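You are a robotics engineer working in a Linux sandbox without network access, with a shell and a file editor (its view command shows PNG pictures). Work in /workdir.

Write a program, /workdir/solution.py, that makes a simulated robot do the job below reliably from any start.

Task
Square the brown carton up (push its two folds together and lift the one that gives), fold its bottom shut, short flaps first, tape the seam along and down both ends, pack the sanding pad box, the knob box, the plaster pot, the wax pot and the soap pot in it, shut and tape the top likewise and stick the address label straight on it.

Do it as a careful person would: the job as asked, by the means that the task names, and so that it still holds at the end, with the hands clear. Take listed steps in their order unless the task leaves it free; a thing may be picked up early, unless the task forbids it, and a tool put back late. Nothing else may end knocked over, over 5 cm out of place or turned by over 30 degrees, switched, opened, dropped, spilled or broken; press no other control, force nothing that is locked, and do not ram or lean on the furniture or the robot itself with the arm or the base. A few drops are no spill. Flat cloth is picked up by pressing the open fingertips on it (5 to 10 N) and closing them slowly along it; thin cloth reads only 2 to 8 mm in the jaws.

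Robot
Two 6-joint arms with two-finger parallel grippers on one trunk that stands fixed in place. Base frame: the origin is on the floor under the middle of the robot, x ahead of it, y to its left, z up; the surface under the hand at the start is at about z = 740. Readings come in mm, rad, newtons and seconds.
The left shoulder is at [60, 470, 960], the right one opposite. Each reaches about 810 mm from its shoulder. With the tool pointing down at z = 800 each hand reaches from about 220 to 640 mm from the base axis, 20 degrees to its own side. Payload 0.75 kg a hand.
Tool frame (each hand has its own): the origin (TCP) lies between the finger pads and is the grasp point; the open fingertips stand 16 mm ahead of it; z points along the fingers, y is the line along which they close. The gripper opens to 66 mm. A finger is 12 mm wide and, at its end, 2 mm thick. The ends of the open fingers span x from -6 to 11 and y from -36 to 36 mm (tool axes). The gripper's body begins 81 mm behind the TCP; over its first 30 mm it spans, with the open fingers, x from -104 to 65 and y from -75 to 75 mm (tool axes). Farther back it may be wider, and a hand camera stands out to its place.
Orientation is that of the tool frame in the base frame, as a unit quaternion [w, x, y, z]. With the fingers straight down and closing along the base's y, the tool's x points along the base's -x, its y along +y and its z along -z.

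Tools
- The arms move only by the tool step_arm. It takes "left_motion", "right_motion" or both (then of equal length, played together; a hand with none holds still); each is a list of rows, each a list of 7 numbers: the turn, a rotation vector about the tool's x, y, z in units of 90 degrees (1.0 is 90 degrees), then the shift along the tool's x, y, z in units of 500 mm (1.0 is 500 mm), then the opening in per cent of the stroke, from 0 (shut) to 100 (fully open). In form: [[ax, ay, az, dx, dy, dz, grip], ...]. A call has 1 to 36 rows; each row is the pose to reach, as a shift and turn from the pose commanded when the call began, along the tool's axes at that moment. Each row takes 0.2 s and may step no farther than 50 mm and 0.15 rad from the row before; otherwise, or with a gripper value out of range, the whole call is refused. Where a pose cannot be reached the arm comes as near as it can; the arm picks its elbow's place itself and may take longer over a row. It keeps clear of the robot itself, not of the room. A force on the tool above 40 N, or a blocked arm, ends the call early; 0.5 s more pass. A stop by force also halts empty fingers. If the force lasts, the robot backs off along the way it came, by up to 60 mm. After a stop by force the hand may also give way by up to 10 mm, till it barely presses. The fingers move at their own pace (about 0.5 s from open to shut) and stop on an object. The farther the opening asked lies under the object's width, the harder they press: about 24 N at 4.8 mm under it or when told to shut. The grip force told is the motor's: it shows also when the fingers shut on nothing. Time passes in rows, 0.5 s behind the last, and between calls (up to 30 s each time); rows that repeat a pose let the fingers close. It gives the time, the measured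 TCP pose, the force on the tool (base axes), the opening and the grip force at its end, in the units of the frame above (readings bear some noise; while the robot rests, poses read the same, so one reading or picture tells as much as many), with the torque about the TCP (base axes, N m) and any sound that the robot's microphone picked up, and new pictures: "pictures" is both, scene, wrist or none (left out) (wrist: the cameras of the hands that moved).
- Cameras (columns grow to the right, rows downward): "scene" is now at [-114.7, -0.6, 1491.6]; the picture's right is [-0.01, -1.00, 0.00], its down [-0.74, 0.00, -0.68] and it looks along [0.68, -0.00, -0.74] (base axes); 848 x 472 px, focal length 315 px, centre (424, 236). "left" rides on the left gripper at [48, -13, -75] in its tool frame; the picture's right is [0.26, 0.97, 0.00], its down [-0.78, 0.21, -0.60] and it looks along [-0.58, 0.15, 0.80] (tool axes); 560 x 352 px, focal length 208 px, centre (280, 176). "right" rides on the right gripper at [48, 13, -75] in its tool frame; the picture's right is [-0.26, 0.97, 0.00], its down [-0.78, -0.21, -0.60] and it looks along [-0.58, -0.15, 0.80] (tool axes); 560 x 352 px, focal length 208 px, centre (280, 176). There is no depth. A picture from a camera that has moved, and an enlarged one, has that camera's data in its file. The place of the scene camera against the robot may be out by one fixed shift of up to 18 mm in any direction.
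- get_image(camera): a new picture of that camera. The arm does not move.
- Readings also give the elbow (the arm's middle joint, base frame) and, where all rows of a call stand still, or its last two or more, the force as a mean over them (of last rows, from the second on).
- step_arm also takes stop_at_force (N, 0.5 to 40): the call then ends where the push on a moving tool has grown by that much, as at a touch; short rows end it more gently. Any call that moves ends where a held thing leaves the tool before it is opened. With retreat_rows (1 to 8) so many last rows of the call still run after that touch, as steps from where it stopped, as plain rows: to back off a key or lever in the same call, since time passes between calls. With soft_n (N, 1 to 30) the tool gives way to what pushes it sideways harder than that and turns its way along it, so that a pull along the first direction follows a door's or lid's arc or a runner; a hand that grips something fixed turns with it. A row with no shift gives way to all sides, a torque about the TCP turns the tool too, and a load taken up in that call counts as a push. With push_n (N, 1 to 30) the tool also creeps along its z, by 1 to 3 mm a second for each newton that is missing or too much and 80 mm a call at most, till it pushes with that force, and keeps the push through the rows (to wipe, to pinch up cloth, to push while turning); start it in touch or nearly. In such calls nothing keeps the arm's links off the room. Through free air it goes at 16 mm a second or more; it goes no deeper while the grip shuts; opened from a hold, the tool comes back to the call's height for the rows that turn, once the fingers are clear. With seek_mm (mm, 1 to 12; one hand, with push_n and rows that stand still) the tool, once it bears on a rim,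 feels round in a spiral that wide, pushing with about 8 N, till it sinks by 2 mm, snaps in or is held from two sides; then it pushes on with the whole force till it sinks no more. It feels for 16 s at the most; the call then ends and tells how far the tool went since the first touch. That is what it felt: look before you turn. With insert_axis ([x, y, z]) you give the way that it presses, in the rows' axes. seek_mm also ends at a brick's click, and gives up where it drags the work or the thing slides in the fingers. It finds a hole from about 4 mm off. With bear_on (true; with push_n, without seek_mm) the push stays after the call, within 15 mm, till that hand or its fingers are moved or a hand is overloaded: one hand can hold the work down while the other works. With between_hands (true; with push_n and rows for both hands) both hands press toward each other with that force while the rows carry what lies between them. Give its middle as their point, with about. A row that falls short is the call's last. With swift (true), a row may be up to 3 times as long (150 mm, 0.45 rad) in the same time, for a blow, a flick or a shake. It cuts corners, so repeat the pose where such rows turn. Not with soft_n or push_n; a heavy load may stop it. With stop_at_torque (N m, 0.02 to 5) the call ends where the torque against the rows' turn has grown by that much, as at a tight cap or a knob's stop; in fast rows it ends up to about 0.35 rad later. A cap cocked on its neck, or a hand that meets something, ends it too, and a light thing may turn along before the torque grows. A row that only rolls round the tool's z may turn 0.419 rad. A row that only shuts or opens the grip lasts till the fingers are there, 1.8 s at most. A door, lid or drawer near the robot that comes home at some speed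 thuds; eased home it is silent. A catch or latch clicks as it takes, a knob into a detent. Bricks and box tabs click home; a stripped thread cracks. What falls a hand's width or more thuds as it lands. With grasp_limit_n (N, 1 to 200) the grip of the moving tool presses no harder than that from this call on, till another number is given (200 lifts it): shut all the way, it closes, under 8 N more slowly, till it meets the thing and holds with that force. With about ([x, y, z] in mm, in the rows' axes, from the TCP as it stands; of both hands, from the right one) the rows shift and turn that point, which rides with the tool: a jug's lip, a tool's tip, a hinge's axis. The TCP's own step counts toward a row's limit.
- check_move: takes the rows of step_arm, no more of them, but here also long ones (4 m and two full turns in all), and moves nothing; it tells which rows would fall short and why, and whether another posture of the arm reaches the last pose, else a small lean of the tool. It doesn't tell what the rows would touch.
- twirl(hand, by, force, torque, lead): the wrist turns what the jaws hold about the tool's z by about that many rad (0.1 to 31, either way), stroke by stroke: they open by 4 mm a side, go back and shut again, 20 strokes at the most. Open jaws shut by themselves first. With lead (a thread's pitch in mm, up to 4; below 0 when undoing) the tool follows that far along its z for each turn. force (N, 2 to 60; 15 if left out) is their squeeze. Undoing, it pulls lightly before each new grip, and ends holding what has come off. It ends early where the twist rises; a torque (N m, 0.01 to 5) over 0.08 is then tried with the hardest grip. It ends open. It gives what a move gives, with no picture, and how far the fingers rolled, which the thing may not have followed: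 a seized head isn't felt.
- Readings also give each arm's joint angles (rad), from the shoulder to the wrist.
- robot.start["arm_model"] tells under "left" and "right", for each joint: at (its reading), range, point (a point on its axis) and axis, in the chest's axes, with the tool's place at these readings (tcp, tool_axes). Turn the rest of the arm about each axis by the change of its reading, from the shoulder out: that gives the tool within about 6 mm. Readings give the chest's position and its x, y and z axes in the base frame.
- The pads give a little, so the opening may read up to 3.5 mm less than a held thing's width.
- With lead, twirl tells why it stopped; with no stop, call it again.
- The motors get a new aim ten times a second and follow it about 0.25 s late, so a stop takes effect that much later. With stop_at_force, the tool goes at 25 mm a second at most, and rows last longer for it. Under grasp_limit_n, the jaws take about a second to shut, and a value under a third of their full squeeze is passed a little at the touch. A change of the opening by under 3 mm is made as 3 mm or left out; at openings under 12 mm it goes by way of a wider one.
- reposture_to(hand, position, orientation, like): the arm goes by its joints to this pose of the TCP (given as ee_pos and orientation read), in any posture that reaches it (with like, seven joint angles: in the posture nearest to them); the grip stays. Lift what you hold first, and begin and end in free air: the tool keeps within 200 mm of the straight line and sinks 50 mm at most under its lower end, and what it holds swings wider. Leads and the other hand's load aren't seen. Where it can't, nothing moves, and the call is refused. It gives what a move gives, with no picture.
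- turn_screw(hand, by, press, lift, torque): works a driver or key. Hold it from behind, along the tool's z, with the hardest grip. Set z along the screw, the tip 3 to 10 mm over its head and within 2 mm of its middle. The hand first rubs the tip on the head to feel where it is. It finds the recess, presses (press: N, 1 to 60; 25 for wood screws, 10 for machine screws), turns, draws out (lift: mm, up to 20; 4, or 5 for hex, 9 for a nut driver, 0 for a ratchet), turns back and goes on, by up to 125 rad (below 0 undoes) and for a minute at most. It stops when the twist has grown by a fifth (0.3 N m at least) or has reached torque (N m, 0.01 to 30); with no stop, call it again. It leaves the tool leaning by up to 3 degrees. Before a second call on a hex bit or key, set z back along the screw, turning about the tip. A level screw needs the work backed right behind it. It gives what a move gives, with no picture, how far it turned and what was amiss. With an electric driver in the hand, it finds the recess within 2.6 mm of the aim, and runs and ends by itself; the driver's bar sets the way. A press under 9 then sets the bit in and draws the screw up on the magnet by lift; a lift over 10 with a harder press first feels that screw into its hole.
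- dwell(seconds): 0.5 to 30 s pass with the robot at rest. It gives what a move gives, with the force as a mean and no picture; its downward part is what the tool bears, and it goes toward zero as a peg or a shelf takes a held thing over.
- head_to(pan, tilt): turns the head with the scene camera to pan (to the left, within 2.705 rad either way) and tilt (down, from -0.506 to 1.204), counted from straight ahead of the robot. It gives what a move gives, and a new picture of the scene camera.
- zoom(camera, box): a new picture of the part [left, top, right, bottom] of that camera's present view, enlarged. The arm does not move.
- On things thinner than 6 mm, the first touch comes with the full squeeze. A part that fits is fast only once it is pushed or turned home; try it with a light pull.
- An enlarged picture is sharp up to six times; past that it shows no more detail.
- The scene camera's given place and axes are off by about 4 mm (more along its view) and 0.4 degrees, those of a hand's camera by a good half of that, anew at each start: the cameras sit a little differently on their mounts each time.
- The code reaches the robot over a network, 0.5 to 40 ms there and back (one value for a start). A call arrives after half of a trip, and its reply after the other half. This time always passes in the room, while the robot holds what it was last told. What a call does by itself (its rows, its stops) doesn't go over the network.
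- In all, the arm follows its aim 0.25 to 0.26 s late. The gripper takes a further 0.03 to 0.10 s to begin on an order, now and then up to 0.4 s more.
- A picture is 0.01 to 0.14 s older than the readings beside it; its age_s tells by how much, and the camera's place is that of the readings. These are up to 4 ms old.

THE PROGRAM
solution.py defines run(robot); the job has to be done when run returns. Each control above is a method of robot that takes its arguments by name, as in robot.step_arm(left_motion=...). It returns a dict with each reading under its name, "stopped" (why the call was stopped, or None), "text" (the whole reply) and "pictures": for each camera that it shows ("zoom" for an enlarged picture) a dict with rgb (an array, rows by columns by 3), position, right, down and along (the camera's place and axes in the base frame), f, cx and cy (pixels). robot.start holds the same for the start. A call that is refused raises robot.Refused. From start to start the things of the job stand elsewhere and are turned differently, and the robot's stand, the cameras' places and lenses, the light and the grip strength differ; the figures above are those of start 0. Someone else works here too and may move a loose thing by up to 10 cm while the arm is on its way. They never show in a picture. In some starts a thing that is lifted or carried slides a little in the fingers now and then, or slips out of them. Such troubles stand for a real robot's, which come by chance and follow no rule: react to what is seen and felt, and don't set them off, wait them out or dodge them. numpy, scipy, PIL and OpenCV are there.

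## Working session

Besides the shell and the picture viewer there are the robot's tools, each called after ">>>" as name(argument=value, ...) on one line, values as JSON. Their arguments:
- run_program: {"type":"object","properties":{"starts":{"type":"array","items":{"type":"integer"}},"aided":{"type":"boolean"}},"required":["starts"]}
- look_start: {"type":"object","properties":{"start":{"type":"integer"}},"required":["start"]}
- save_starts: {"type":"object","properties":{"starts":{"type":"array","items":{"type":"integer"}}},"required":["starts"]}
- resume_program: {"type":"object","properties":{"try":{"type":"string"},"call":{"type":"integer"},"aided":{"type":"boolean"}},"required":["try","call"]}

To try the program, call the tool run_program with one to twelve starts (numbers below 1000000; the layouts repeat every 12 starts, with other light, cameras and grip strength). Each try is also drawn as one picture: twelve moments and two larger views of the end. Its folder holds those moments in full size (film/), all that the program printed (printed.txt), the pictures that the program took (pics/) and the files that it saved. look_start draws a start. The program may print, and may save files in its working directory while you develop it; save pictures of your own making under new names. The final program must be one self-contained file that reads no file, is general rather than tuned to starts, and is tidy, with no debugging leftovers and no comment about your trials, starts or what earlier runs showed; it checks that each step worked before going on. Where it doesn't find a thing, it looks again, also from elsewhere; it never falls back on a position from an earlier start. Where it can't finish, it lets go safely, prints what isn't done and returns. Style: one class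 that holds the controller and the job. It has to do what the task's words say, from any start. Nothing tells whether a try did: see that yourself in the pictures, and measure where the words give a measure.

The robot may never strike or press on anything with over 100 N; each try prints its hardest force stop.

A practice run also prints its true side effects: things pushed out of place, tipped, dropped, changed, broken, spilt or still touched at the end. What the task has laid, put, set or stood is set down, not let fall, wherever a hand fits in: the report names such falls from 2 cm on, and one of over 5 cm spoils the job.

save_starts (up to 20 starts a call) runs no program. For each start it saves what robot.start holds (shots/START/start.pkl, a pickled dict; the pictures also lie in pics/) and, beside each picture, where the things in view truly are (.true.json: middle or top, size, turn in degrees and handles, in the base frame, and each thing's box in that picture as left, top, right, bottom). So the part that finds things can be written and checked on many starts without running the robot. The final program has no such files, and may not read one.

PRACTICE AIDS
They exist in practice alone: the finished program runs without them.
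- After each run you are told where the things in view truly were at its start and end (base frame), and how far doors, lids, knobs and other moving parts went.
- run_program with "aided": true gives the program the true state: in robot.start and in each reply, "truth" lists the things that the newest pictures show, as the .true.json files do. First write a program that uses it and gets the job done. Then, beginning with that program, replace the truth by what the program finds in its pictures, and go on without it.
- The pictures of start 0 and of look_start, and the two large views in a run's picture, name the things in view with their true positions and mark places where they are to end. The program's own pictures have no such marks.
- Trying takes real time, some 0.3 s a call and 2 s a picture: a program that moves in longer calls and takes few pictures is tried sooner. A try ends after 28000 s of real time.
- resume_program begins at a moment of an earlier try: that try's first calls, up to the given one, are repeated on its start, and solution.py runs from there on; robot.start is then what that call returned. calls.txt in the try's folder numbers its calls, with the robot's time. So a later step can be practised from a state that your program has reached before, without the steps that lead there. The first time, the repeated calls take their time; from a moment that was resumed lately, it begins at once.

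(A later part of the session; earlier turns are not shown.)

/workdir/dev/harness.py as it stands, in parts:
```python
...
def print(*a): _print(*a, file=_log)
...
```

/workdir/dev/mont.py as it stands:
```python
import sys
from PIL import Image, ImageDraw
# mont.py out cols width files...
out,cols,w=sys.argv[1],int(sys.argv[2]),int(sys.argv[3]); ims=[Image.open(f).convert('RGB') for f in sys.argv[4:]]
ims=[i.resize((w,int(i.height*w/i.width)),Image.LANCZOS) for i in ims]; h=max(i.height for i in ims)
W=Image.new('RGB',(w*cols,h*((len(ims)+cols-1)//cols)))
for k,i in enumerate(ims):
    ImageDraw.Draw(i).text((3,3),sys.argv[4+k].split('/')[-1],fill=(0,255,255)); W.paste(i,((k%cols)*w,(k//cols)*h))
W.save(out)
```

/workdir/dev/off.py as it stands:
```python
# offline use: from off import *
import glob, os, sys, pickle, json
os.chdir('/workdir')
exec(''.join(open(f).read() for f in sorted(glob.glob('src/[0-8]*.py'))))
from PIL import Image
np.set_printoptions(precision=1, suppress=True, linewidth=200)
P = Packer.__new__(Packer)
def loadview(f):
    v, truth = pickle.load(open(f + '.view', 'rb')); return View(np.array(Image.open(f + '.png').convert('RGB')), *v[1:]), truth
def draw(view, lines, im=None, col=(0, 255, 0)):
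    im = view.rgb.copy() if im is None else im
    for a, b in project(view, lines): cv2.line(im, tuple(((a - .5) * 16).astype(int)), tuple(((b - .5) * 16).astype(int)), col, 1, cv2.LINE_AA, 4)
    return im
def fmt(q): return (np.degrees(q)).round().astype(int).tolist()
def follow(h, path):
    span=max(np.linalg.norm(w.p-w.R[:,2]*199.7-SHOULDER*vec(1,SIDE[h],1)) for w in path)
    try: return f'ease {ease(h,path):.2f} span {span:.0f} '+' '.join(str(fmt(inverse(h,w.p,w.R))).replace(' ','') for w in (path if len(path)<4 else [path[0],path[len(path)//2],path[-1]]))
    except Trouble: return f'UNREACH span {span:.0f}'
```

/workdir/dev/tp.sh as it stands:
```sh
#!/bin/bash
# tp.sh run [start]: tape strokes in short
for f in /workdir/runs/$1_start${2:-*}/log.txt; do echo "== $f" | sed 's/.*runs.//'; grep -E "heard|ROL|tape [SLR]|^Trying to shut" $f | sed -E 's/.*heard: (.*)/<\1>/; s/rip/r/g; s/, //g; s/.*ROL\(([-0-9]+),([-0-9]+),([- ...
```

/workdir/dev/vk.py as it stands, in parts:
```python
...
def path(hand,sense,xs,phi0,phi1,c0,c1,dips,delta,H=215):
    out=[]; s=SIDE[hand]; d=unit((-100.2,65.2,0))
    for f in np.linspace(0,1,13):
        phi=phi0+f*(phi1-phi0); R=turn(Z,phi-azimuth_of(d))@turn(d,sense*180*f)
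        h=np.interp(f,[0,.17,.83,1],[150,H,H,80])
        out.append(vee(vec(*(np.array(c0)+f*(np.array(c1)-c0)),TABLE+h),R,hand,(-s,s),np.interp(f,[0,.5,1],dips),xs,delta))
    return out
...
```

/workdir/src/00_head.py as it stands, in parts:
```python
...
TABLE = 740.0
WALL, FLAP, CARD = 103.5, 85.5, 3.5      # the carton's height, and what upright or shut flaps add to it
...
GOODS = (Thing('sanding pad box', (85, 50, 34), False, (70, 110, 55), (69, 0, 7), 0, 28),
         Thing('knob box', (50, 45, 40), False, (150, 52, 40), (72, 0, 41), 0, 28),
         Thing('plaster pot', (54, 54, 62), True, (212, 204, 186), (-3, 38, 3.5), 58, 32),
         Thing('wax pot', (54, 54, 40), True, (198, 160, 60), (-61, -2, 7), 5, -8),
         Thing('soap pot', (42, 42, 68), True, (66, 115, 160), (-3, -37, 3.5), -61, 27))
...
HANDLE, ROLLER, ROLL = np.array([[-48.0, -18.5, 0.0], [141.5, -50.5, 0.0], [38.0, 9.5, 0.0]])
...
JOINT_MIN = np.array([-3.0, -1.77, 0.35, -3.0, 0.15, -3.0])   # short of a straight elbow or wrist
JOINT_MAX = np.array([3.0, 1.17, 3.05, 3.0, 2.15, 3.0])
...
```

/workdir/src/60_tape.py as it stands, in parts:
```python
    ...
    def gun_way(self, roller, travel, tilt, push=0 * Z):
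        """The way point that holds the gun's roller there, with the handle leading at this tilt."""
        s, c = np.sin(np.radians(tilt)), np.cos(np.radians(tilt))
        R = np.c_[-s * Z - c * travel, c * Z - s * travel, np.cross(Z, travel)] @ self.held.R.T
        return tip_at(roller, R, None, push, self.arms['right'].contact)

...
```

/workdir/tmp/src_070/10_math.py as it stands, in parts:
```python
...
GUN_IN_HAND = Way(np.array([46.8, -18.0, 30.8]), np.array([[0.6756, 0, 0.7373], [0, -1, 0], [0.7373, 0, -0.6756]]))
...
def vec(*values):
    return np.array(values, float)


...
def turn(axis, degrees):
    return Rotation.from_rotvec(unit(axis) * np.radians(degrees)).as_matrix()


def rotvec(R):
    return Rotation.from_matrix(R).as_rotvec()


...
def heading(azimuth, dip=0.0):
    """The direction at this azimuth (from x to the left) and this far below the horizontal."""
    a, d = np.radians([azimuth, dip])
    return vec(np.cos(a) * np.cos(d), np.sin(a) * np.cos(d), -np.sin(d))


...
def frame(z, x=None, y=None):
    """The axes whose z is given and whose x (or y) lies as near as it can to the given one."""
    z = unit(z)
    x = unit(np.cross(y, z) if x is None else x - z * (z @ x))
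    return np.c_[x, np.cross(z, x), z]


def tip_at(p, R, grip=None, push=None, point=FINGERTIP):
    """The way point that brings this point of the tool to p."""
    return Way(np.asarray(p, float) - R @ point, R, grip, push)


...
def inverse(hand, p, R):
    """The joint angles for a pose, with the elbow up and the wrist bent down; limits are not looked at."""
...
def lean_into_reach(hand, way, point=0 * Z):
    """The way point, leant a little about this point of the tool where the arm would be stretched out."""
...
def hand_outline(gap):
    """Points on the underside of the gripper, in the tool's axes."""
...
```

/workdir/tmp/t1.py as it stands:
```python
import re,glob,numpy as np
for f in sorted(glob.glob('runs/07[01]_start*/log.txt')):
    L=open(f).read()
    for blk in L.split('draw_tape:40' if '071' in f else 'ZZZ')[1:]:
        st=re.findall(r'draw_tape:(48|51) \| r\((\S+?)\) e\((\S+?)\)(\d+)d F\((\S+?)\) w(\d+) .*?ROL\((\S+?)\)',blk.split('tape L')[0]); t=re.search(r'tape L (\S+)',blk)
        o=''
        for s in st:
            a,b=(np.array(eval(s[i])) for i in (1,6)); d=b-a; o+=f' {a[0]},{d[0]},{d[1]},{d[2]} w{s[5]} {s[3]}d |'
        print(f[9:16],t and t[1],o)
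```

```bash
cd /workdir; sed -i "s/07\[01\]_start/072_start/; s/'draw_tape:40' if '071' in f else 'ZZZ'/'draw_tape:41'/; s/(48|51)/(49|52)/" tmp/t1.py; python tmp/t1.py; grep -h "held" runs/072_start42/log.txt runs/072_start34/log.txt | awk '{printf "%s %s %s t%s; ", $1,$3,$4,$8}' | fold -w 200; echo; dev/tp.sh 072 35 | cut -c1-330
```

```text
start34 #############....  -122,-9,-3,-11 w22 3d | -121,-11,-3,-13 w22 3d | -120,-12,-2,-14 w22 3d | -120,-19,1,-8 w22 3d |
start34 ###.......#######  -124,-2,2,-7 w22 4d | -91,7,2,6 w22 7d | -89,13,2,17 w23 8d | -94,23,1,13 w24 8d |
start34 ####......#######  -87,-3,2,-1 w22 6d | -90,5,2,7 w22 7d | -90,11,2,18 w23 8d | -94,21,1,15 w24 8d |
start34 ###.......#######  -89,-1,3,-3 w22 6d | -91,6,2,9 w22 7d | -90,9,4,16 w23 7d | -93,22,0,16 w24 8d |
start34 ###.......#######  -124,-6,-1,-5 w22 5d | -125,-3,-1,-2 w22 7d | -130,1,3,5 w22 8d | -132,3,4,5 w22 9d | -135,5,5,12 w22 9d | -126,-21,-6,-7 w23 4d |
start35 .................  -113,4,3,-5 w22 5d | -93,9,1,7 w22 7d | -92,13,2,13 w23 8d | -94,26,2,12 w24 9d |
start35 .................  -122,-2,0,-5 w22 4d | -124,0,-3,-3 w22 7d | -129,4,-2,3 w22 8d | -134,10,1,11 w23 8d | -136,11,2,13 w23 8d | -124,-16,-4,-8 w23 4d |
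start35 ##############...  -123,-6,-3,-15 w22 4d | -121,-7,-4,-15 w23 4d | -121,-9,-4,-17 w23 4d | -120,-15,-3,-12 w23 4d |
start37 #############....  -121,-12,-6,-13 w22 4d | -119,-15,-3,-16 w23 4d | -119,-13,-3,-16 w23 4d | -118,-20,-4,-10 w23 4d |
start37 #################  -117,-20,-10,-20 w23 3d | -115,-21,-10,-21 w23 3d | -115,-21,-9,-22 w23 3d | -118,-27,-10,-12 w23 3d |
start38 #############....  -120,-11,-2,-9 w22 4d | -118,-13,-1,-9 w22 4d | -116,-14,-3,-11 w22 4d | -118,-18,0,-7 w22 4d |
start38 #################  -123,-6,5,-3 w22 4d | -124,-5,-1,-2 w22 6d | -130,-1,4,5 w22 8d | -132,0,5,7 w22 8d | -137,6,4,15 w23 9d | -124,-26,-1,-9 w23 4d |
start39 ########.........  -115,-19,-11,-15 w23 4d | -113,-22,-13,-17 w23 5d | -112,-22,-10,-18 w23 5d | -114,-29,-12,-10 w23 4d |
start39 ##########.......  -115,-20,-19,-14 w23 4d | -113,-22,-15,-15 w23 4d | -113,-22,-15,-16 w23 4d | -113,-29,-13,-8 w23 4d |
start39 #################  -117,-21,-12,-17 w23 4d | -115,-24,-8,-18 w23 4d | -114,-24,-9,-19 w23 4d | -116,-31,-10,-9 w23 4d |
start42 ################.  -121,-11,3,-8 w22 4d | -118,-15,4,-12 w22 4d | -117,-15,6,-14 w22 4d | -116,-23,8,-8 w22 4d |
start45 #############....  -119,-10,-9,-16 w23 4d | -118,-11,-9,-16 w23 4d | -118,-13,-9,-17 w23 4d | -119,-19,-10,-10 w23 4d |
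start45 #################  -120,-11,-8,-15 w23 3d | -117,-15,-4,-19 w23 3d | -117,-15,-4,-19 w23 3d | -117,-21,-6,-11 w23 3d |
[225] 55.1 (41,-18,54) t55.2; [229] 54.3 (40,-18,54) t55.1; [434] stopped in thand):; Trying pack the tin; [647] 50.0 (44,-18,45) t51.0; [651] 50.0 (44,-18,45) t51.1; [731] 48.3 (46,-18,39) t48.7; [73
5] 48.3 (47,-18,40) t48.7; [815] 48.3 (46,-18,40) t49.0; [819] 48.3 (47,-18,41) t49.0; [888] stopped in thand):; Trying shut and tstopped; [949] 48.3 (46,-18,41) t49.2; [953] 48.3 (46,-18,41) t49.7; [
245] 48.3 (47,-18,35) t48.4; [249] 48.3 (47,-18,35) t48.9; [650] 48.3 (48,-18,35) t48.5; [654] 48.3 (47,-18,35) t48.4; [777] 47.5 (48,-18,35) t48.5; [781] 47.5 (48,-18,34) t48.1; [906] 48.3 (46,-18,35
) t48.6; [910] 48.3 (46,-18,35) t48.9; [1035] 47.5 (47,-18,33) t47.9; [1039] 47.5 (47,-18,33) t47.9; [1166] 48.3 (46,-18,35) t49.0; [1170] 48.3 (46,-18,35) t48.9; 
072_start35/log.txt
168,14,162 158,1,146 144,2,123 139,10,136 <rr> 139,8,181 <r> 120,3,201 <r> 91,3,200 <r> 56,5,200 <rr> -29,4,200 <rr> -105,3,199 -156,8,185 -109,9,200 <r> -84,12,199 -79,9,198 <r> -68,11,200 <r> -214,-22,185 <snap> -196,-1,235 151,1,239
S####################################### L................. !!tape is missing on the left end.
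167,10,163 160,3,144 143,2,124 140,7,135 <rr> 138,8,182 <r> 114,2,201 <r> 89,2,200 <r> 54,4,199 <rr> -29,3,200 <rr> -106,-1,199 -159,6,181 -124,6,193 -124,7,193 -125,5,192 -124,4,193 -125,4,192 <snap> -140,-14,123 -223,-9,177 -207,4,238 138,6,242
S####################################### L................. !!tape is missing on the left end.
171,11,161 160,3,143 147,-0,122 140,9,137 <rr> 139,7,183 <r> 118,3,201 <r> 91,4,200 <r> 55,5,200 <rr> -30,4,200 <rr> -106,4,200 -158,10,188 <r> -129,2,176 <r> -128,0,154 <r> -130,-3,137 <snap> -135,-3,136 -221,-8,178 -202,6,235 146,6,240
S####################################### L##############... R################.
 S#######################################
S....................................... 
```

```bash
cd /workdir; sed -n '/step 4/,/Trying/p' runs/072_start36/log.txt | cut -c1-230; grep -E "shut_long_flaps:(2[0-9])" runs/072_start37/log.txt | head -3 | cut -c1-230; ls runs/072_start36/1[78]*
```

```text
== step 4 fold the short bottom flaps
[147] see carton (396,-45)-35.8 0.49  | true (394,-50)-36.0
[149] unmoved spread_long_flaps 0.38 0.38
[150] spread_long_flaps:6 | l(-1,84,250) e(-3,-2,-4)1d F(0,-0,2) w36 | r(-2,-87,253) e(-2,1,-0)0d F(0,-0,2) w36 || (339,-117,876)-36/90 fb1.2 lw87
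[155] spread_long_flaps:8 | l(-2,106,255) e(-12,-13,3)2d F(3,-10,-0) w37 | r(-1,-121,250) e(0,2,-2)1d F(8,8,0) w37 || (335,-123,877)-40/90 bb-8 fb-7 lw92
[157] spread_long_flaps:9 | l(0,95,319) e(3,3,-2)0d F(0,-0,-4) w36 | r(1,-92,318) e(-0,-2,-3)1d F(-2,-2,-3) w36 || (339,-116,876)-42/90 bb-1.4 fb-1.4 lw93
[159] fold_short_flaps:20 | l(-132,-68,247) e(1,1,2)0d F(-1,-1,2) w66 | r(132,-68,240) e(1,1,-6)0d F(13,4,0) w66 || (339,-116,876)-42/90 bb-1.4 fb-1.4 lw93
[162] fold_short_flaps:22 | l(-70,-60,194) e(5,4,-2)1d F(2,-3,16) w64 | r(69,-71,191) e(-5,-1,-5)3d F(-6,-2,13) w65 || (341,-116,876)-41/90 bb-1.4 fb5 lb107 lw90 rb109
[164] fold_short_flaps:23 | r(59,-41,203) e(-11,4,3)4d F(-1,1,20) w48 || (345,-112,876)-41/90 bb-1.4 fb55 lb107 lw90 rb93
[167] fold_short_flaps:25 | r(70,-73,190) e(-6,-3,-5)4d F(3,2,10) w64 || (346,-111,876)-41/90 bb-1.4 fb31 lb107 lw90 rb109
[169] fold_short_flaps:26 | l(-136,-57,238) e(4,1,1)1d F(1,-6,-1) w66 | r(138,-60,245) e(-1,-0,8)0d F(-7,-3,-3) w66 || (346,-111,876)-39/90 bb-1.4 fb30 lb88 lw88 rb82
[171] fold_short_flaps:27 | l(-152,-55,314) e(1,2,-2)1d F(0,-1,-4) w66 | r(152,-55,318) e(-0,-0,2)1d F(-4,-1,0) w66 || (346,-111,876)-39/90 bb-1.4 fb30 lb88 lw88 rb82
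[173] fold_short_flaps:28 | l(-217,-18,339) e(-1,0,3)1d F(1,-6,0) w66 | r(169,-130,338) e(-0,-1,2)0d F(11,2,3) w66 || (346,-111,876)-39/90 bb-1.4 fb30 lb88 lw88 rb82
[176] see carton (404,-40)-37.7 0.47  | true (403,-45)-39.0
[177] resemblance 0.46
[178] resemblance 0.29
== saved c4 at call 178 t 267.1 wall 555
== step 5 shut and tape the bottom
[179] see carton (404,-40)-37.7 0.46  | true (403,-45)-39.0
[181] shut_long_flaps:18 | l(-59,105,244) e(-2,-2,-2)1d F(0,-1,1) w0 | r(-25,-94,247) e(-2,-0,-1)0d F(1,0,2) w0 || (346,-111,876)-39/90 bb-1.4 fb30 ft-1.0 lb88 lw88 rb82
[184] unmoved shut_long_flaps 0.37 0.37
   [185] MOVED brown carton (346,-111,876) -39.0 -> (368,-85,876) -38.0 91
   [185] STOPPED stopped in row 19 (right hand): the force on the tool passed its limit at 41 N (the readings are from after the stop); the commanded pose is now the measured one
[185] shut_long_flaps:21 | l(-55,132,245) e(0,0,0)0d F(-0,2,-0) w0 | r(-23,-22,232) e(0,0,0)0d F(-2,-2,4) w0 || (368,-85,876)-38/91 fb37 ft-6 lb89 lw88 rb83
Trying to shut and tape the bottom: stopped in row 19 (right hand): the force on the tool passed its limit at 41 N (the readings are from after the stop); the commanded pose is now the measured one.
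[185] shut_long_flaps:21 | l(-57,98,249) e(4,3,-0)1d F(-0,2,-2) w0 | r(-21,-22,194) e(3,-1,3)1d F(0,0,14) w0 || (344,-109,876)-38/90 bb1.4 fb90 lb90 lw89 rb90
[187] shut_long_flaps:22 | l(-54,65,232) e(8,5,3)1d F(5,6,8) w0 || (337,-118,876)-38/90 bb25 fb90 ft7 lb90 lw89 rb90
[189] shut_long_flaps:23 | l(-53,38,193) e(9,4,2)1d F(2,1,12) w0 || (337,-118,876)-38/90 bb90 bt-2.4 fb90 ft7 lb90 lw89
runs/072_start36/170_fold_26.jpg
runs/072_start36/172_fold_27.jpg
runs/072_start36/174_fold_28.jpg
runs/072_start36/176_see.png
runs/072_start36/176_see.view
runs/072_start36/179_see.png
runs/072_start36/179_see.view
runs/072_start36/182_shut_18.jpg
runs/072_start36/184_unm.png
runs/072_start36/184_unm.view
runs/072_start36/186_shut_21.jpg
runs/072_start36/187_withd0.jpg
```

```bash
cd /workdir; for f in runs/07[12]_start*/log.txt; do echo ${f:5:11} $(grep -E "fold_short_flaps:(23|28)" $f | sed 's/.*|| ([-0-9,]*)//; s/bb-[0-9.]* //; s/bt-[0-9.]* //; s/[a-z]*90 //g' | tr '\n' '|' | cut -c1-220); done; python dev/mont.py tmp/m.png 2 800 runs/072_start36/165_fold_23.jpg runs/072_start36/182_shut_18.jpg runs/072_start36/186_shut_21.jpg runs/072_start36/176_see.png
```

```text
071_start24 -40/fb60 lb107 lw91 rb101|-38/fb33 lb86 rb85|-39/bt62 lt106 lw89 rt97|-39/bt33 ft-1.4 lt85 lw89 rt86|
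071_start29 -40/fb59 lb107 lw92 rb98|-37/fb32 lb86 lw89 rb84|-41/bt60 lt105 lw89 rt94|-41/bt33 ft-1.4 lt84 lw89 rt87|
071_start30 -38/fb58 lb107 rb98|-36/fb32 lb87 lw89 rb84|
071_start31 -37/fb59 lb107 rb102|-35/fb32 lb87 lw89 rb84|-40/bt61 lt105 lw88 rt96|-40/bt33 ft-1.4 lt83 lw88 rt88|
071_start32 -40/fb60 lb107 rb99|-38/fb33 lb87 lw89 rb84|-40/bt62 lt107 lw89 rt98|-40/bt34 ft-1.4 lt84 lw89 rt87|
071_start33 -39/fb58 lb107 rb100|-37/fb32 lb86 rb85|
072_start34 -40/fb60 lb107 lw92 rb100|-38/fb32 lb84 lw91 rb87|-39/bt61 lt107 rt95|-39/bt33 ft-1.4 lt86 rt85|
072_start35 -38/fb57 lb107 lw91 rb98|-37/fb31 lb86 lw89 rb84|
072_start36 -41/fb55 lb107 rb93|-39/fb30 lb88 lw88 rb82|
072_start37 -40/fb58 lb107 lw91 rb100|-38/fb32 lb86 rb85|-40/bt62 lt107 lw89 rt98|-40/bt34 ft-1.4 lt85 lw89 rt87|
072_start38 -39/fb58 lb107 rb101|-37/fb31 lb88 lw89 rb83|-41/bt64 lt107 lw88 rt100|-41/bt35 ft-1.4 lt83 lw88 rt88|
072_start39 -40/fb59 lb107 rb98|-37/fb32 lb88 lw88 rb82|-40/bt63 lt104 lw89 rt99|-41/bt35 ft-6 lt84 lw89 rt87|
072_start42 -38/fb59 lb107 rb100|-36/fb32 lb88 lw89 rb84|-42/bt60 lt101 lw88 rt98|-41/bt33 ft-1.4 lt83 lw88 rt88|
072_start45 -41/fb57 lb107 lw91 rb96|-40/fb31 lb86 rb85|-40/bt62 lt104 lw89 rt96|-40/bt34 ft-1.4 lt85 lw89 rt86|
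```

View /workdir/tmp/m.png

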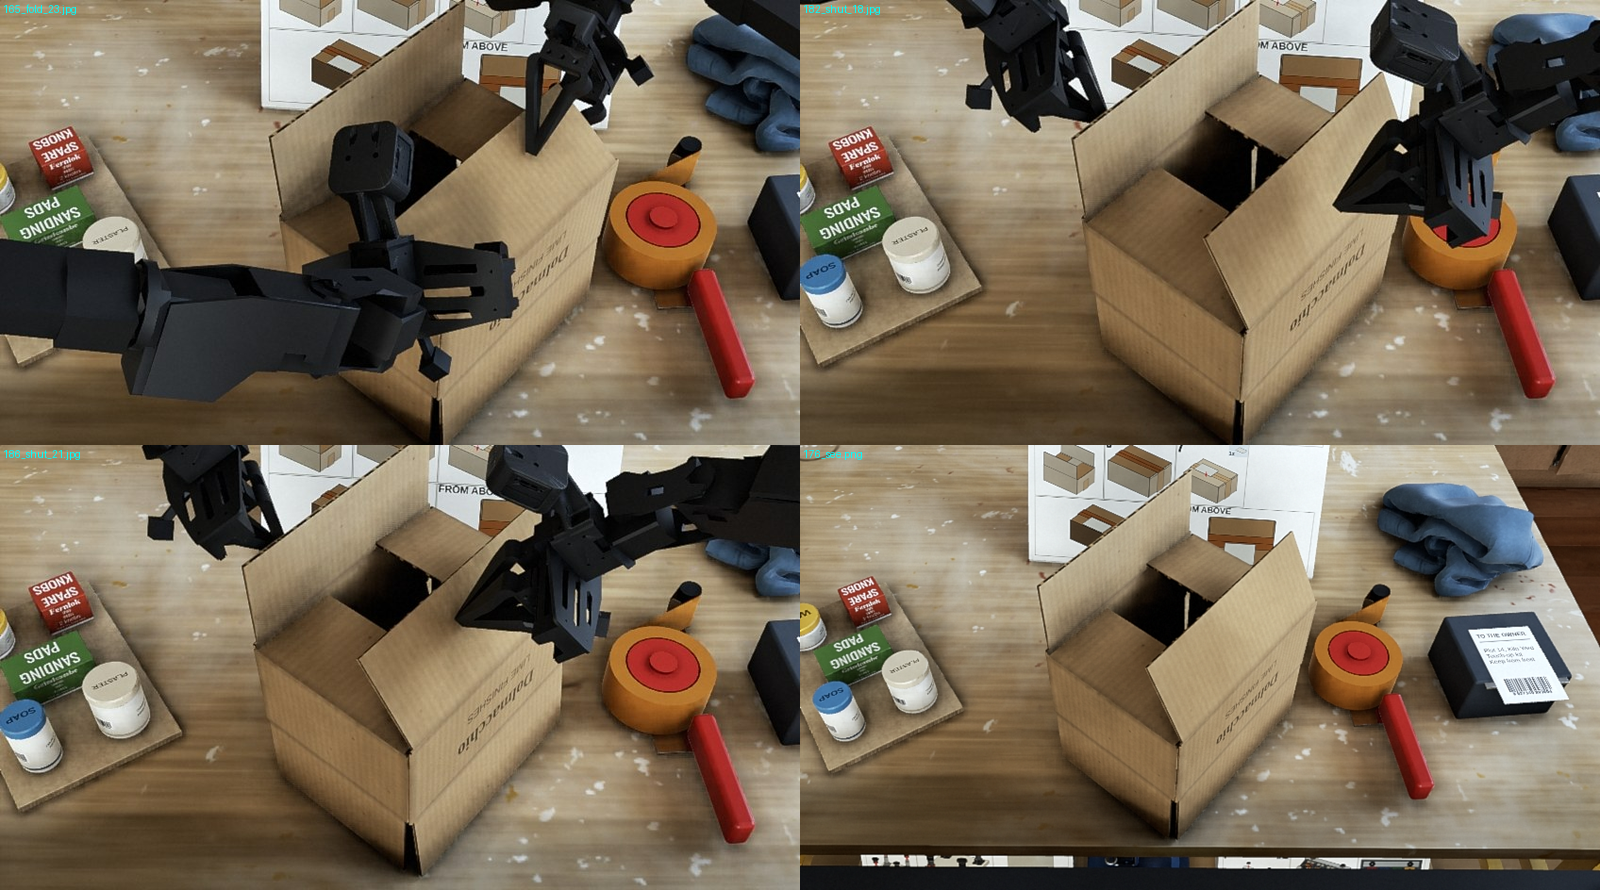

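```bash
cd /workdir; echo 35; grep -B9 -A3 "row 1 steps" runs/072_start35/log.txt | cut -c1-200; echo 38; grep -B5 "fell short" runs/072_start38/log.txt | cut -c1-330; echo 39;  grep -B3 "fell short" runs/072_start39/log.txt | cut -c1-130; grep -B3 -m1 "carton is not seen" runs/072_start39/log.txt | cut -c1-200; grep "see carton" runs/072_start39/log.txt | sed -n '4,16p' | cut -c1-80; echo 42; grep -E "see carton|askew|STOPPED|MOVED" runs/072_start42/log.txt | tail -16 | cut -c1-150
```

```text
35
   [741] MOVED sanding pad box (458,-76,764) 140.0 -> (454,-75,769) 138.0 12
   [741] MOVED knob box (459,-77,800) -40.0 -> (449,-69,805) -42.0 12
[742] pack:23 | l(1,39,55) e(4,-2,11)1d F(-8,11,30) w54 || san(64,3,13)13 kno(59,1,46)13 pla(2,49,32)12
   [744] MOVED knob box (449,-72,806) -48.0 -> (450,-78,814) -52.0 21
[744] pack:26 | l(-5,38,40) e(-1,1,-4)1d F(-6,3,24) w62 || san(64,1,17)21 kno(64,-3,54)21 pla(-4,53,21)26
   [746] MOVED sanding pad box (453,-75,774) 138.0 -> (456,-78,764) 138.0 0
   [746] MOVED knob box (450,-78,814) -52.0 -> (453,-81,801) -53.0 0
[746] pack:28 | l(-15,38,110) e(-8,7,-49)5d F(-1,1,-3) w63 || san(68,1,7)0 kno(68,-3,41)0 pla(-2,55,3)0
[748] pack:29 | l(-30,35,206) e(-6,2,-45)5d F(5,-10,0) w63 || san(68,1,7)0 kno(68,-3,41)0 pla(-2,55,3)0
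Trying to pack the plaster pot: row 1 steps farther than a row can; nothing moved.
[749] withdraw:0 | l(-30,35,206) e(182,-547,-54)39d F(5,-10,0) w63 | r(186,-525,257) e(-1,0,-1)1d F(-0,-0,-0) w39 || (464,32,792)-40/90 bt-0.9 fb90 lb90 lw89
[754] withdraw:1 | l(-528,328,254) e(-2,-1,-4)2d F(3,1,2) w63 | r(187,-523,259) e(0,1,1)1d F(4,-1,2) w39 || (464,32,792)-40/90 
[756] see carton (406,-38)-39.9 0.57  | true (408,-34)-40.0
38
[734] stick_label:33 | l(10,-37,107) e(4,-3,1)1d F(2,-1,6) w0 || (455,28,792)-41/90 bb90 bt90 fb90 ft90 lt90 lw88 rt90 lab(371,-73,851)-130/9
[736] stick_label:34 | r(-44,-65,119) e(1,0,-0)0d F(0,4,-6) w13 || (455,28,792)-41/90 bb90 bt90 fb90 ft90 lt90 lw88 rt90 lab(371,-73,852)-130/0
[738] stick_label:35 | r(-54,-90,125) e(1,2,2)1d F(2,3,-5) w13 || (455,28,792)-41/90 bb90 bt90 fb90 ft90 lb90 lt90 rt90 lab(370,-72,846)-130/0
   [740] !! right hand out of reach, approached as far as the arm can: row 1 (row 1: the arm would meet the robot's body; short by 16.0 mm and 0.0 rad)
[740] stick_label:36 | r(-53,-92,133) e(0,0,0)0d F(1,2,-6) w13 || (455,28,792)-41/90 bb90 bt90 fb90 ft90 lb90 lt90 rt90 lab(370,-72,846)-130/0
Trying to stick the label on: an arm fell short.
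39
[951] stick_label:35 | r(-52,-83,123) e(1,-1,-0)0d F(2,2,-5) w14 || (446,27,792)-40/90 bb90 bt90 fb90 ft90 lt90 lw89 rt90 lab(363,
   [953] !! right hand out of reach, approached as far as the arm can: row 1 (row 1: the arm would meet the robot's body; short by
[953] stick_label:36 | r(-51,-83,126) e(0,0,0)0d F(2,4,-5) w14 || (446,27,792)-40/90 bb90 bt90 fb90 ft90 lt90 lw89 rt90 lab(363,-7
Trying to stick the label on: an arm fell short.
[325] shut_long_flaps:27 | r(-11,-72,261) e(-1,2,0)0d F(3,6,-0) w0 || (341,-99,876)-37/90 bb90 fb90 ft-6 lb90 lw89 rb90
[327] shut_long_flaps:28 | r(35,-163,314) e(0,1,3)1d F(4,2,1) w0 || (341,-99,876)-37/90 bb90 fb90 ft-6 lb90 lw89 rb90
[330] see carton None 0.29  | true (394,-30)-37.0
Trying to shut and tape the bottom: the carton is not seen.
[203] see carton (393,-36)-37.7 0.48  | true (390,-38)-38.0
[243] see carton (391,-35)-36.4 0.49  | true (392,-37)-38.0
[292] see carton (395,-32)-37.9 0.47  | true (391,-33)-37.0
[305] see carton (392,-33)-37.0 0.45  | true (391,-33)-37.0
[330] see carton None 0.29  | true (394,-30)-37.0
[338] see carton (393,-31)-36.6 0.43  | true (392,-31)-37.0
[363] see carton None 0.29  | true (395,-28)-37.0
[371] see carton (393,-30)-36.6 0.45  | true (393,-30)-37.0
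[396] see carton None 0.28  | true (396,-28)-37.0
[404] see carton (394,-30)-37.0 0.44  | true (393,-30)-37.0
[429] see carton (396,-25)-36.0 0.30  | true (396,-28)-37.0
[472] see carton (397,-23)-37.0 0.31  | true (396,-28)-37.0
[521] see carton (400,-27)-35.2 0.45  | true (393,-25)-36.0
42
Trying to shut and tape the top: the tape gun hangs askew.
[762] see carton (413,-31)-43.5 0.41  | true (404,-24)-44.0
   [770] MOVED wax pot (361,11,767) -14.0 -> (365,15,767) -15.0 0
[787] see carton (415,-27)-44.9 0.44  | true (410,-22)-45.0
Trying to shut and tape the top: the tape gun hangs askew.
[845] see carton (416,-27)-44.7 0.41  | true (408,-20)-45.0
   [853] MOVED plaster pot (436,4,774) 87.0 -> (441,7,774) 85.0 0
   [853] MOVED wax pot (366,16,767) -15.0 -> (371,22,767) -17.0 0
   [853] MOVED soap pot (381,-47,777) 159.0 -> (384,-42,777) 157.0 0
[870] see carton (411,-19)-45.1 0.44  | true (414,-17)-46.0
   [888] STOPPED stopped in row 6 (right hand): the held thing left the tool; the commanded pose is now the measured one
[897] see carton (421,-21)-46.1 0.42  | true (413,-15)-46.0
   [905] MOVED wax pot (371,23,767) -17.0 -> (376,28,767) -18.0 0
   [905] MOVED soap pot (385,-41,777) 157.0 -> (388,-36,777) 156.0 0
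[922] see carton (418,-13)-47.8 0.45  | true (418,-12)-48.0
Trying to shut and tape the top: the tape gun hangs askew.
```

```bash
cd /workdir; sed -n '/step 7/,/row 1 steps/p' runs/072_start35/log.txt | grep -E "pack:2[0-9]|pack:1[89]|see carton|!!|STOP" | cut -c1-170 | tail -26; grep -E "^ *7(3[89]|4[0-9])" runs/072_start35/calls.txt | cut -c1-200; python dev/mont.py tmp/m.png 3 600 runs/072_start35/73[0-9]_pack* runs/072_start35/74[0-7]_pack*; ls runs/072_start35/7[34]*_pack*
```

```text
[599] see carton (416,-16)-111.3 0.53  | true (415,-12)-112.0
[616] see carton (402,-34)-39.9 0.56  | true (406,-32)-40.0
[636] pack:18 | l(68,3,150) e(1,3,-2)1d F(-8,12,-2) w48 || san(66,6,130)2
[640] pack:21 | l(71,-0,33) e(1,-1,3)1d F(-0,-1,2) w48 || san(68,3,13)1
[645] pack:23 | l(72,1,28) e(2,-1,7)1d F(-6,11,8) w48 || san(69,4,8)1
[647] pack:26 | l(71,1,28) e(2,-1,7)0d F(-4,7,1) w59 || san(69,4,7)0
[649] pack:28 | l(68,-0,142) e(-1,0,-10)1d F(1,-1,-4) w59 || san(69,4,7)0
[651] pack:29 | l(49,-1,220) e(-1,-0,-5)1d F(7,-10,1) w59 || san(69,4,7)0
[654] see carton (402,-34)-39.9 0.56  | true (406,-32)-40.0
   [670] STOPPED stopped in row 7 (left hand): the held thing left the tool; the commanded pose is now the measured one
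[679] see carton (403,-34)-39.9 0.56  | true (405,-31)-40.0
[696] pack:18 | l(71,2,144) e(0,2,-8)1d F(-9,11,-3) w44 || san(68,3,7)0 kno(69,5,123)2
[702] pack:21 | l(74,1,77) e(2,-1,8)1d F(1,-2,1) w44 || san(68,3,7)0 kno(72,4,57)0
[707] pack:23 | l(72,0,62) e(-0,1,2)0d F(-3,5,2) w44 || san(68,3,7)0 kno(70,4,41)0
[709] pack:26 | l(72,0,62) e(0,0,2)0d F(5,-8,-1) w54 || san(68,3,7)0 kno(70,4,41)0
[711] pack:28 | l(72,0,154) e(1,0,2)0d F(-3,5,-2) w54 || san(68,3,7)0 kno(70,4,41)0
[713] pack:29 | l(50,-1,228) e(-2,0,-2)0d F(6,-9,1) w54 || san(68,3,7)0 kno(70,4,41)0
[716] see carton (403,-35)-39.9 0.56  | true (406,-32)-40.0
[731] pack:18 | l(-6,41,151) e(-0,3,-8)2d F(-6,11,-3) w53 || san(67,4,7)0 kno(69,4,41)0 pla(-6,44,107)2
[737] pack:21 | l(6,36,83) e(5,-6,29)3d F(-4,3,16) w52 || san(67,4,7)1 kno(69,4,41)1 pla(7,40,39)3
[742] pack:23 | l(1,39,55) e(4,-2,11)1d F(-8,11,30) w54 || san(64,3,13)13 kno(59,1,46)13 pla(2,49,32)12
[744] pack:26 | l(-5,38,40) e(-1,1,-4)1d F(-6,3,24) w62 || san(64,1,17)21 kno(64,-3,54)21 pla(-4,53,21)26
[746] pack:28 | l(-15,38,110) e(-8,7,-49)5d F(-1,1,-3) w63 || san(68,1,7)0 kno(68,-3,41)0 pla(-2,55,3)0
[748] pack:29 | l(-30,35,206) e(-6,2,-45)5d F(5,-10,0) w63 || san(68,1,7)0 kno(68,-3,41)0 pla(-2,55,3)0
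738 1059.2 s zoom
739 1060.1 s step_arm
740 1060.8 s step_arm
741 1062.1 s step_arm
742 1063.2 s step_arm
743 1063.3 s zoom
744 1064.2 s step_arm
745 1064.3 s zoom
746 1066.4 s step_arm
747 1066.5 s zoom
748 1067.8 s step_arm
749 1067.9 s zoom
runs/072_start35/730_pack17.jpg
runs/072_start35/732_pack18.jpg
runs/072_start35/738_pack21.jpg
runs/072_start35/743_pack23.jpg
runs/072_start35/745_pack26.jpg
runs/072_start35/747_pack28.jpg
runs/072_start35/749_pack29.jpg
```

```bash
cd /workdir; cat > tmp/t3.py <<'E'
import sys; sys.path.insert(0,'dev')
from off import *
P.held=GUN_IN_HAND; P.arms={'right':SimpleNamespace(contact=GUN_IN_HAND.p+GUN_IN_HAND.R@ROLLER)}
def lim(c,yaw,base,st):
    R=turn(Z,yaw); w=P.gun_way(vec(*c,TABLE)+R@vec(st[0],0,st[1]+base+WALL+2),-R[:,0],st[2]); w2=lean_into_reach('right',w,P.arms['right'].contact)
    try: q=inverse('right',w2.p,w2.R)
    except Trouble: return 'unreach'
    m=np.minimum(q-JOINT_MIN,JOINT_MAX-q); return f'{m.min():.2f}j{m.argmin()+1}'+('L%.0f'%np.degrees(np.linalg.norm(rotvec(w.R.T@w2.R))) if w2 is not w else '')
for base,c in ((83,(395,-35)),(0,(408,-30))):
  for st in ((150,-52,85),(119,18,80),(-162,-16,34),(-162,-51,34),(-125,-51,34),(-162,-16,40),(-162,-51,40),(-125,-51,40),(-210,12,74)):
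    print(base,st,' '.join(f'{yaw}:{lim(c,yaw,base,st)}' for yaw in (-30,-34,-38,-42,-46,-50)))
E
python tmp/t3.py
cat > tmp/t4.py <<'E'
import sys; sys.path.insert(0,'dev')
from off import *
def room(good,place,yaw,lean):
    lift=max(14,good.size[2]-21)*Z; R=frame(heading(yaw,90-lean),x=-heading(yaw)); m=99
    for up in (0,20,40,60,80,100,130):
        w=tip_at(vec(*place)+lift+up*Z,R); pts=w.p+hand_outline(good.size[0]+9)@R.T
        d=np.minimum(120-abs(pts[:,0]),85-abs(pts[:,1])); m=min(m,np.where(pts[:,2]<189,d,np.hypot(np.maximum(d,0),pts[:,2]-189)).min())
    return m
g=GOODS[2]
for pl in ((-3,38,3.5),(-9,42,3.5),(-9,44,3.5),(-11,44,3.5)):
    print(pl,round(room(g,pl,58,32),1),max((round(room(g,pl,y,l),1),y,l) for y in range(46,72,3) for l in range(28,37,2)))
g=GOODS[4]
for pl in ((-3,-37,3.5),(-8,-40,3.5)):
    print(pl,round(room(g,pl,-61,27),1),max((round(room(g,pl,y,l),1),y,l) for y in range(-72,-48,3) for l in range(23,33,2)))
E
python tmp/t4.py
```

```text
83 (150, -52, 85) -30:0.74j2 -34:0.73j5 -38:0.69j5 -42:0.65j5 -46:0.62j5 -50:0.60j5
83 (119, 18, 80) -30:0.62j3 -34:0.68j3 -38:0.73j3 -42:0.78j3 -46:0.82j3 -50:0.85j5
83 (-162, -16, 34) -30:0.39j2 -34:0.19j3L1 -38:0.19j3L6 -42:0.19j3L10 -46:unreach -50:unreach
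83 (-162, -51, 34) -30:0.38j2 -34:0.20j3 -38:0.19j3L4 -42:0.19j3L9 -46:unreach -50:unreach
83 (-125, -51, 34) -30:0.49j2 -34:0.36j2 -38:0.19j3L0 -42:0.19j3L4 -46:0.19j3L9 -50:0.00j3L11
83 (-162, -16, 40) -30:0.48j2 -34:0.19j3L0 -38:0.19j3L4 -42:0.19j3L9 -46:-0.05j3L11 -50:unreach
83 (-162, -51, 40) -30:0.47j2 -34:0.32j2 -38:0.19j3L3 -42:0.19j3L7 -46:0.19j3L11 -50:unreach
83 (-125, -51, 40) -30:0.57j2 -34:0.45j2 -38:0.31j2 -42:0.19j3L3 -46:0.19j3L7 -50:0.19j3L10
83 (-210, 12, 74) -30:0.57j3 -34:0.38j3 -38:0.19j3L1 -42:0.19j3L4 -46:0.19j3L6 -50:0.19j3L9
0 (150, -52, 85) -30:0.57j5 -34:0.52j5 -38:0.47j5 -42:0.42j5 -46:0.39j5 -50:0.36j5
0 (119, 18, 80) -30:0.65j5 -34:0.62j5 -38:0.60j5 -42:0.59j5 -46:0.58j5 -50:0.59j5
0 (-162, -16, 34) -30:0.33j2 -34:0.17j2 -38:0.12j2L3 -42:0.12j2L8 -46:0.06j2L11 -50:unreach
0 (-162, -51, 34) -30:0.29j2 -34:0.14j2 -38:0.06j2L3 -42:0.06j2L7 -46:0.06j2L11 -50:unreach
0 (-125, -51, 34) -30:0.38j2 -34:0.27j2 -38:0.12j2 -42:0.06j2L3 -46:0.06j2L7 -50:0.07j2L11
0 (-162, -16, 40) -30:0.42j2 -34:0.29j2 -38:0.16j2L1 -42:0.16j2L6 -46:0.16j2L10 -50:unreach
0 (-162, -51, 40) -30:0.38j2 -34:0.26j2 -38:0.10j2L1 -42:0.10j2L5 -46:0.11j2L9 -50:unreach
0 (-125, -51, 40) -30:0.46j2 -34:0.36j2 -38:0.25j2 -42:0.10j2L1 -46:0.10j2L5 -50:0.11j2L8
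0 (-210, 12, 74) -30:0.76j2 -34:0.67j2 -38:0.56j3 -42:0.36j3 -46:0.19j3L1 -50:0.19j3L4
(-3, 38, 3.5) 12.7 (np.float64(21.4), 67, 36)
(-9, 42, 3.5) 9.1 (np.float64(17.3), 70, 36)
(-9, 44, 3.5) 7.5 (np.float64(17.3), 70, 36)
(-11, 44, 3.5) 7.5 (np.float64(15.3), 70, 36)
(-3, -37, 3.5) 8.2 (np.float64(16.1), -72, 31)
(-8, -40, 3.5) 8.1 (np.float64(13.9), -72, 31)
```

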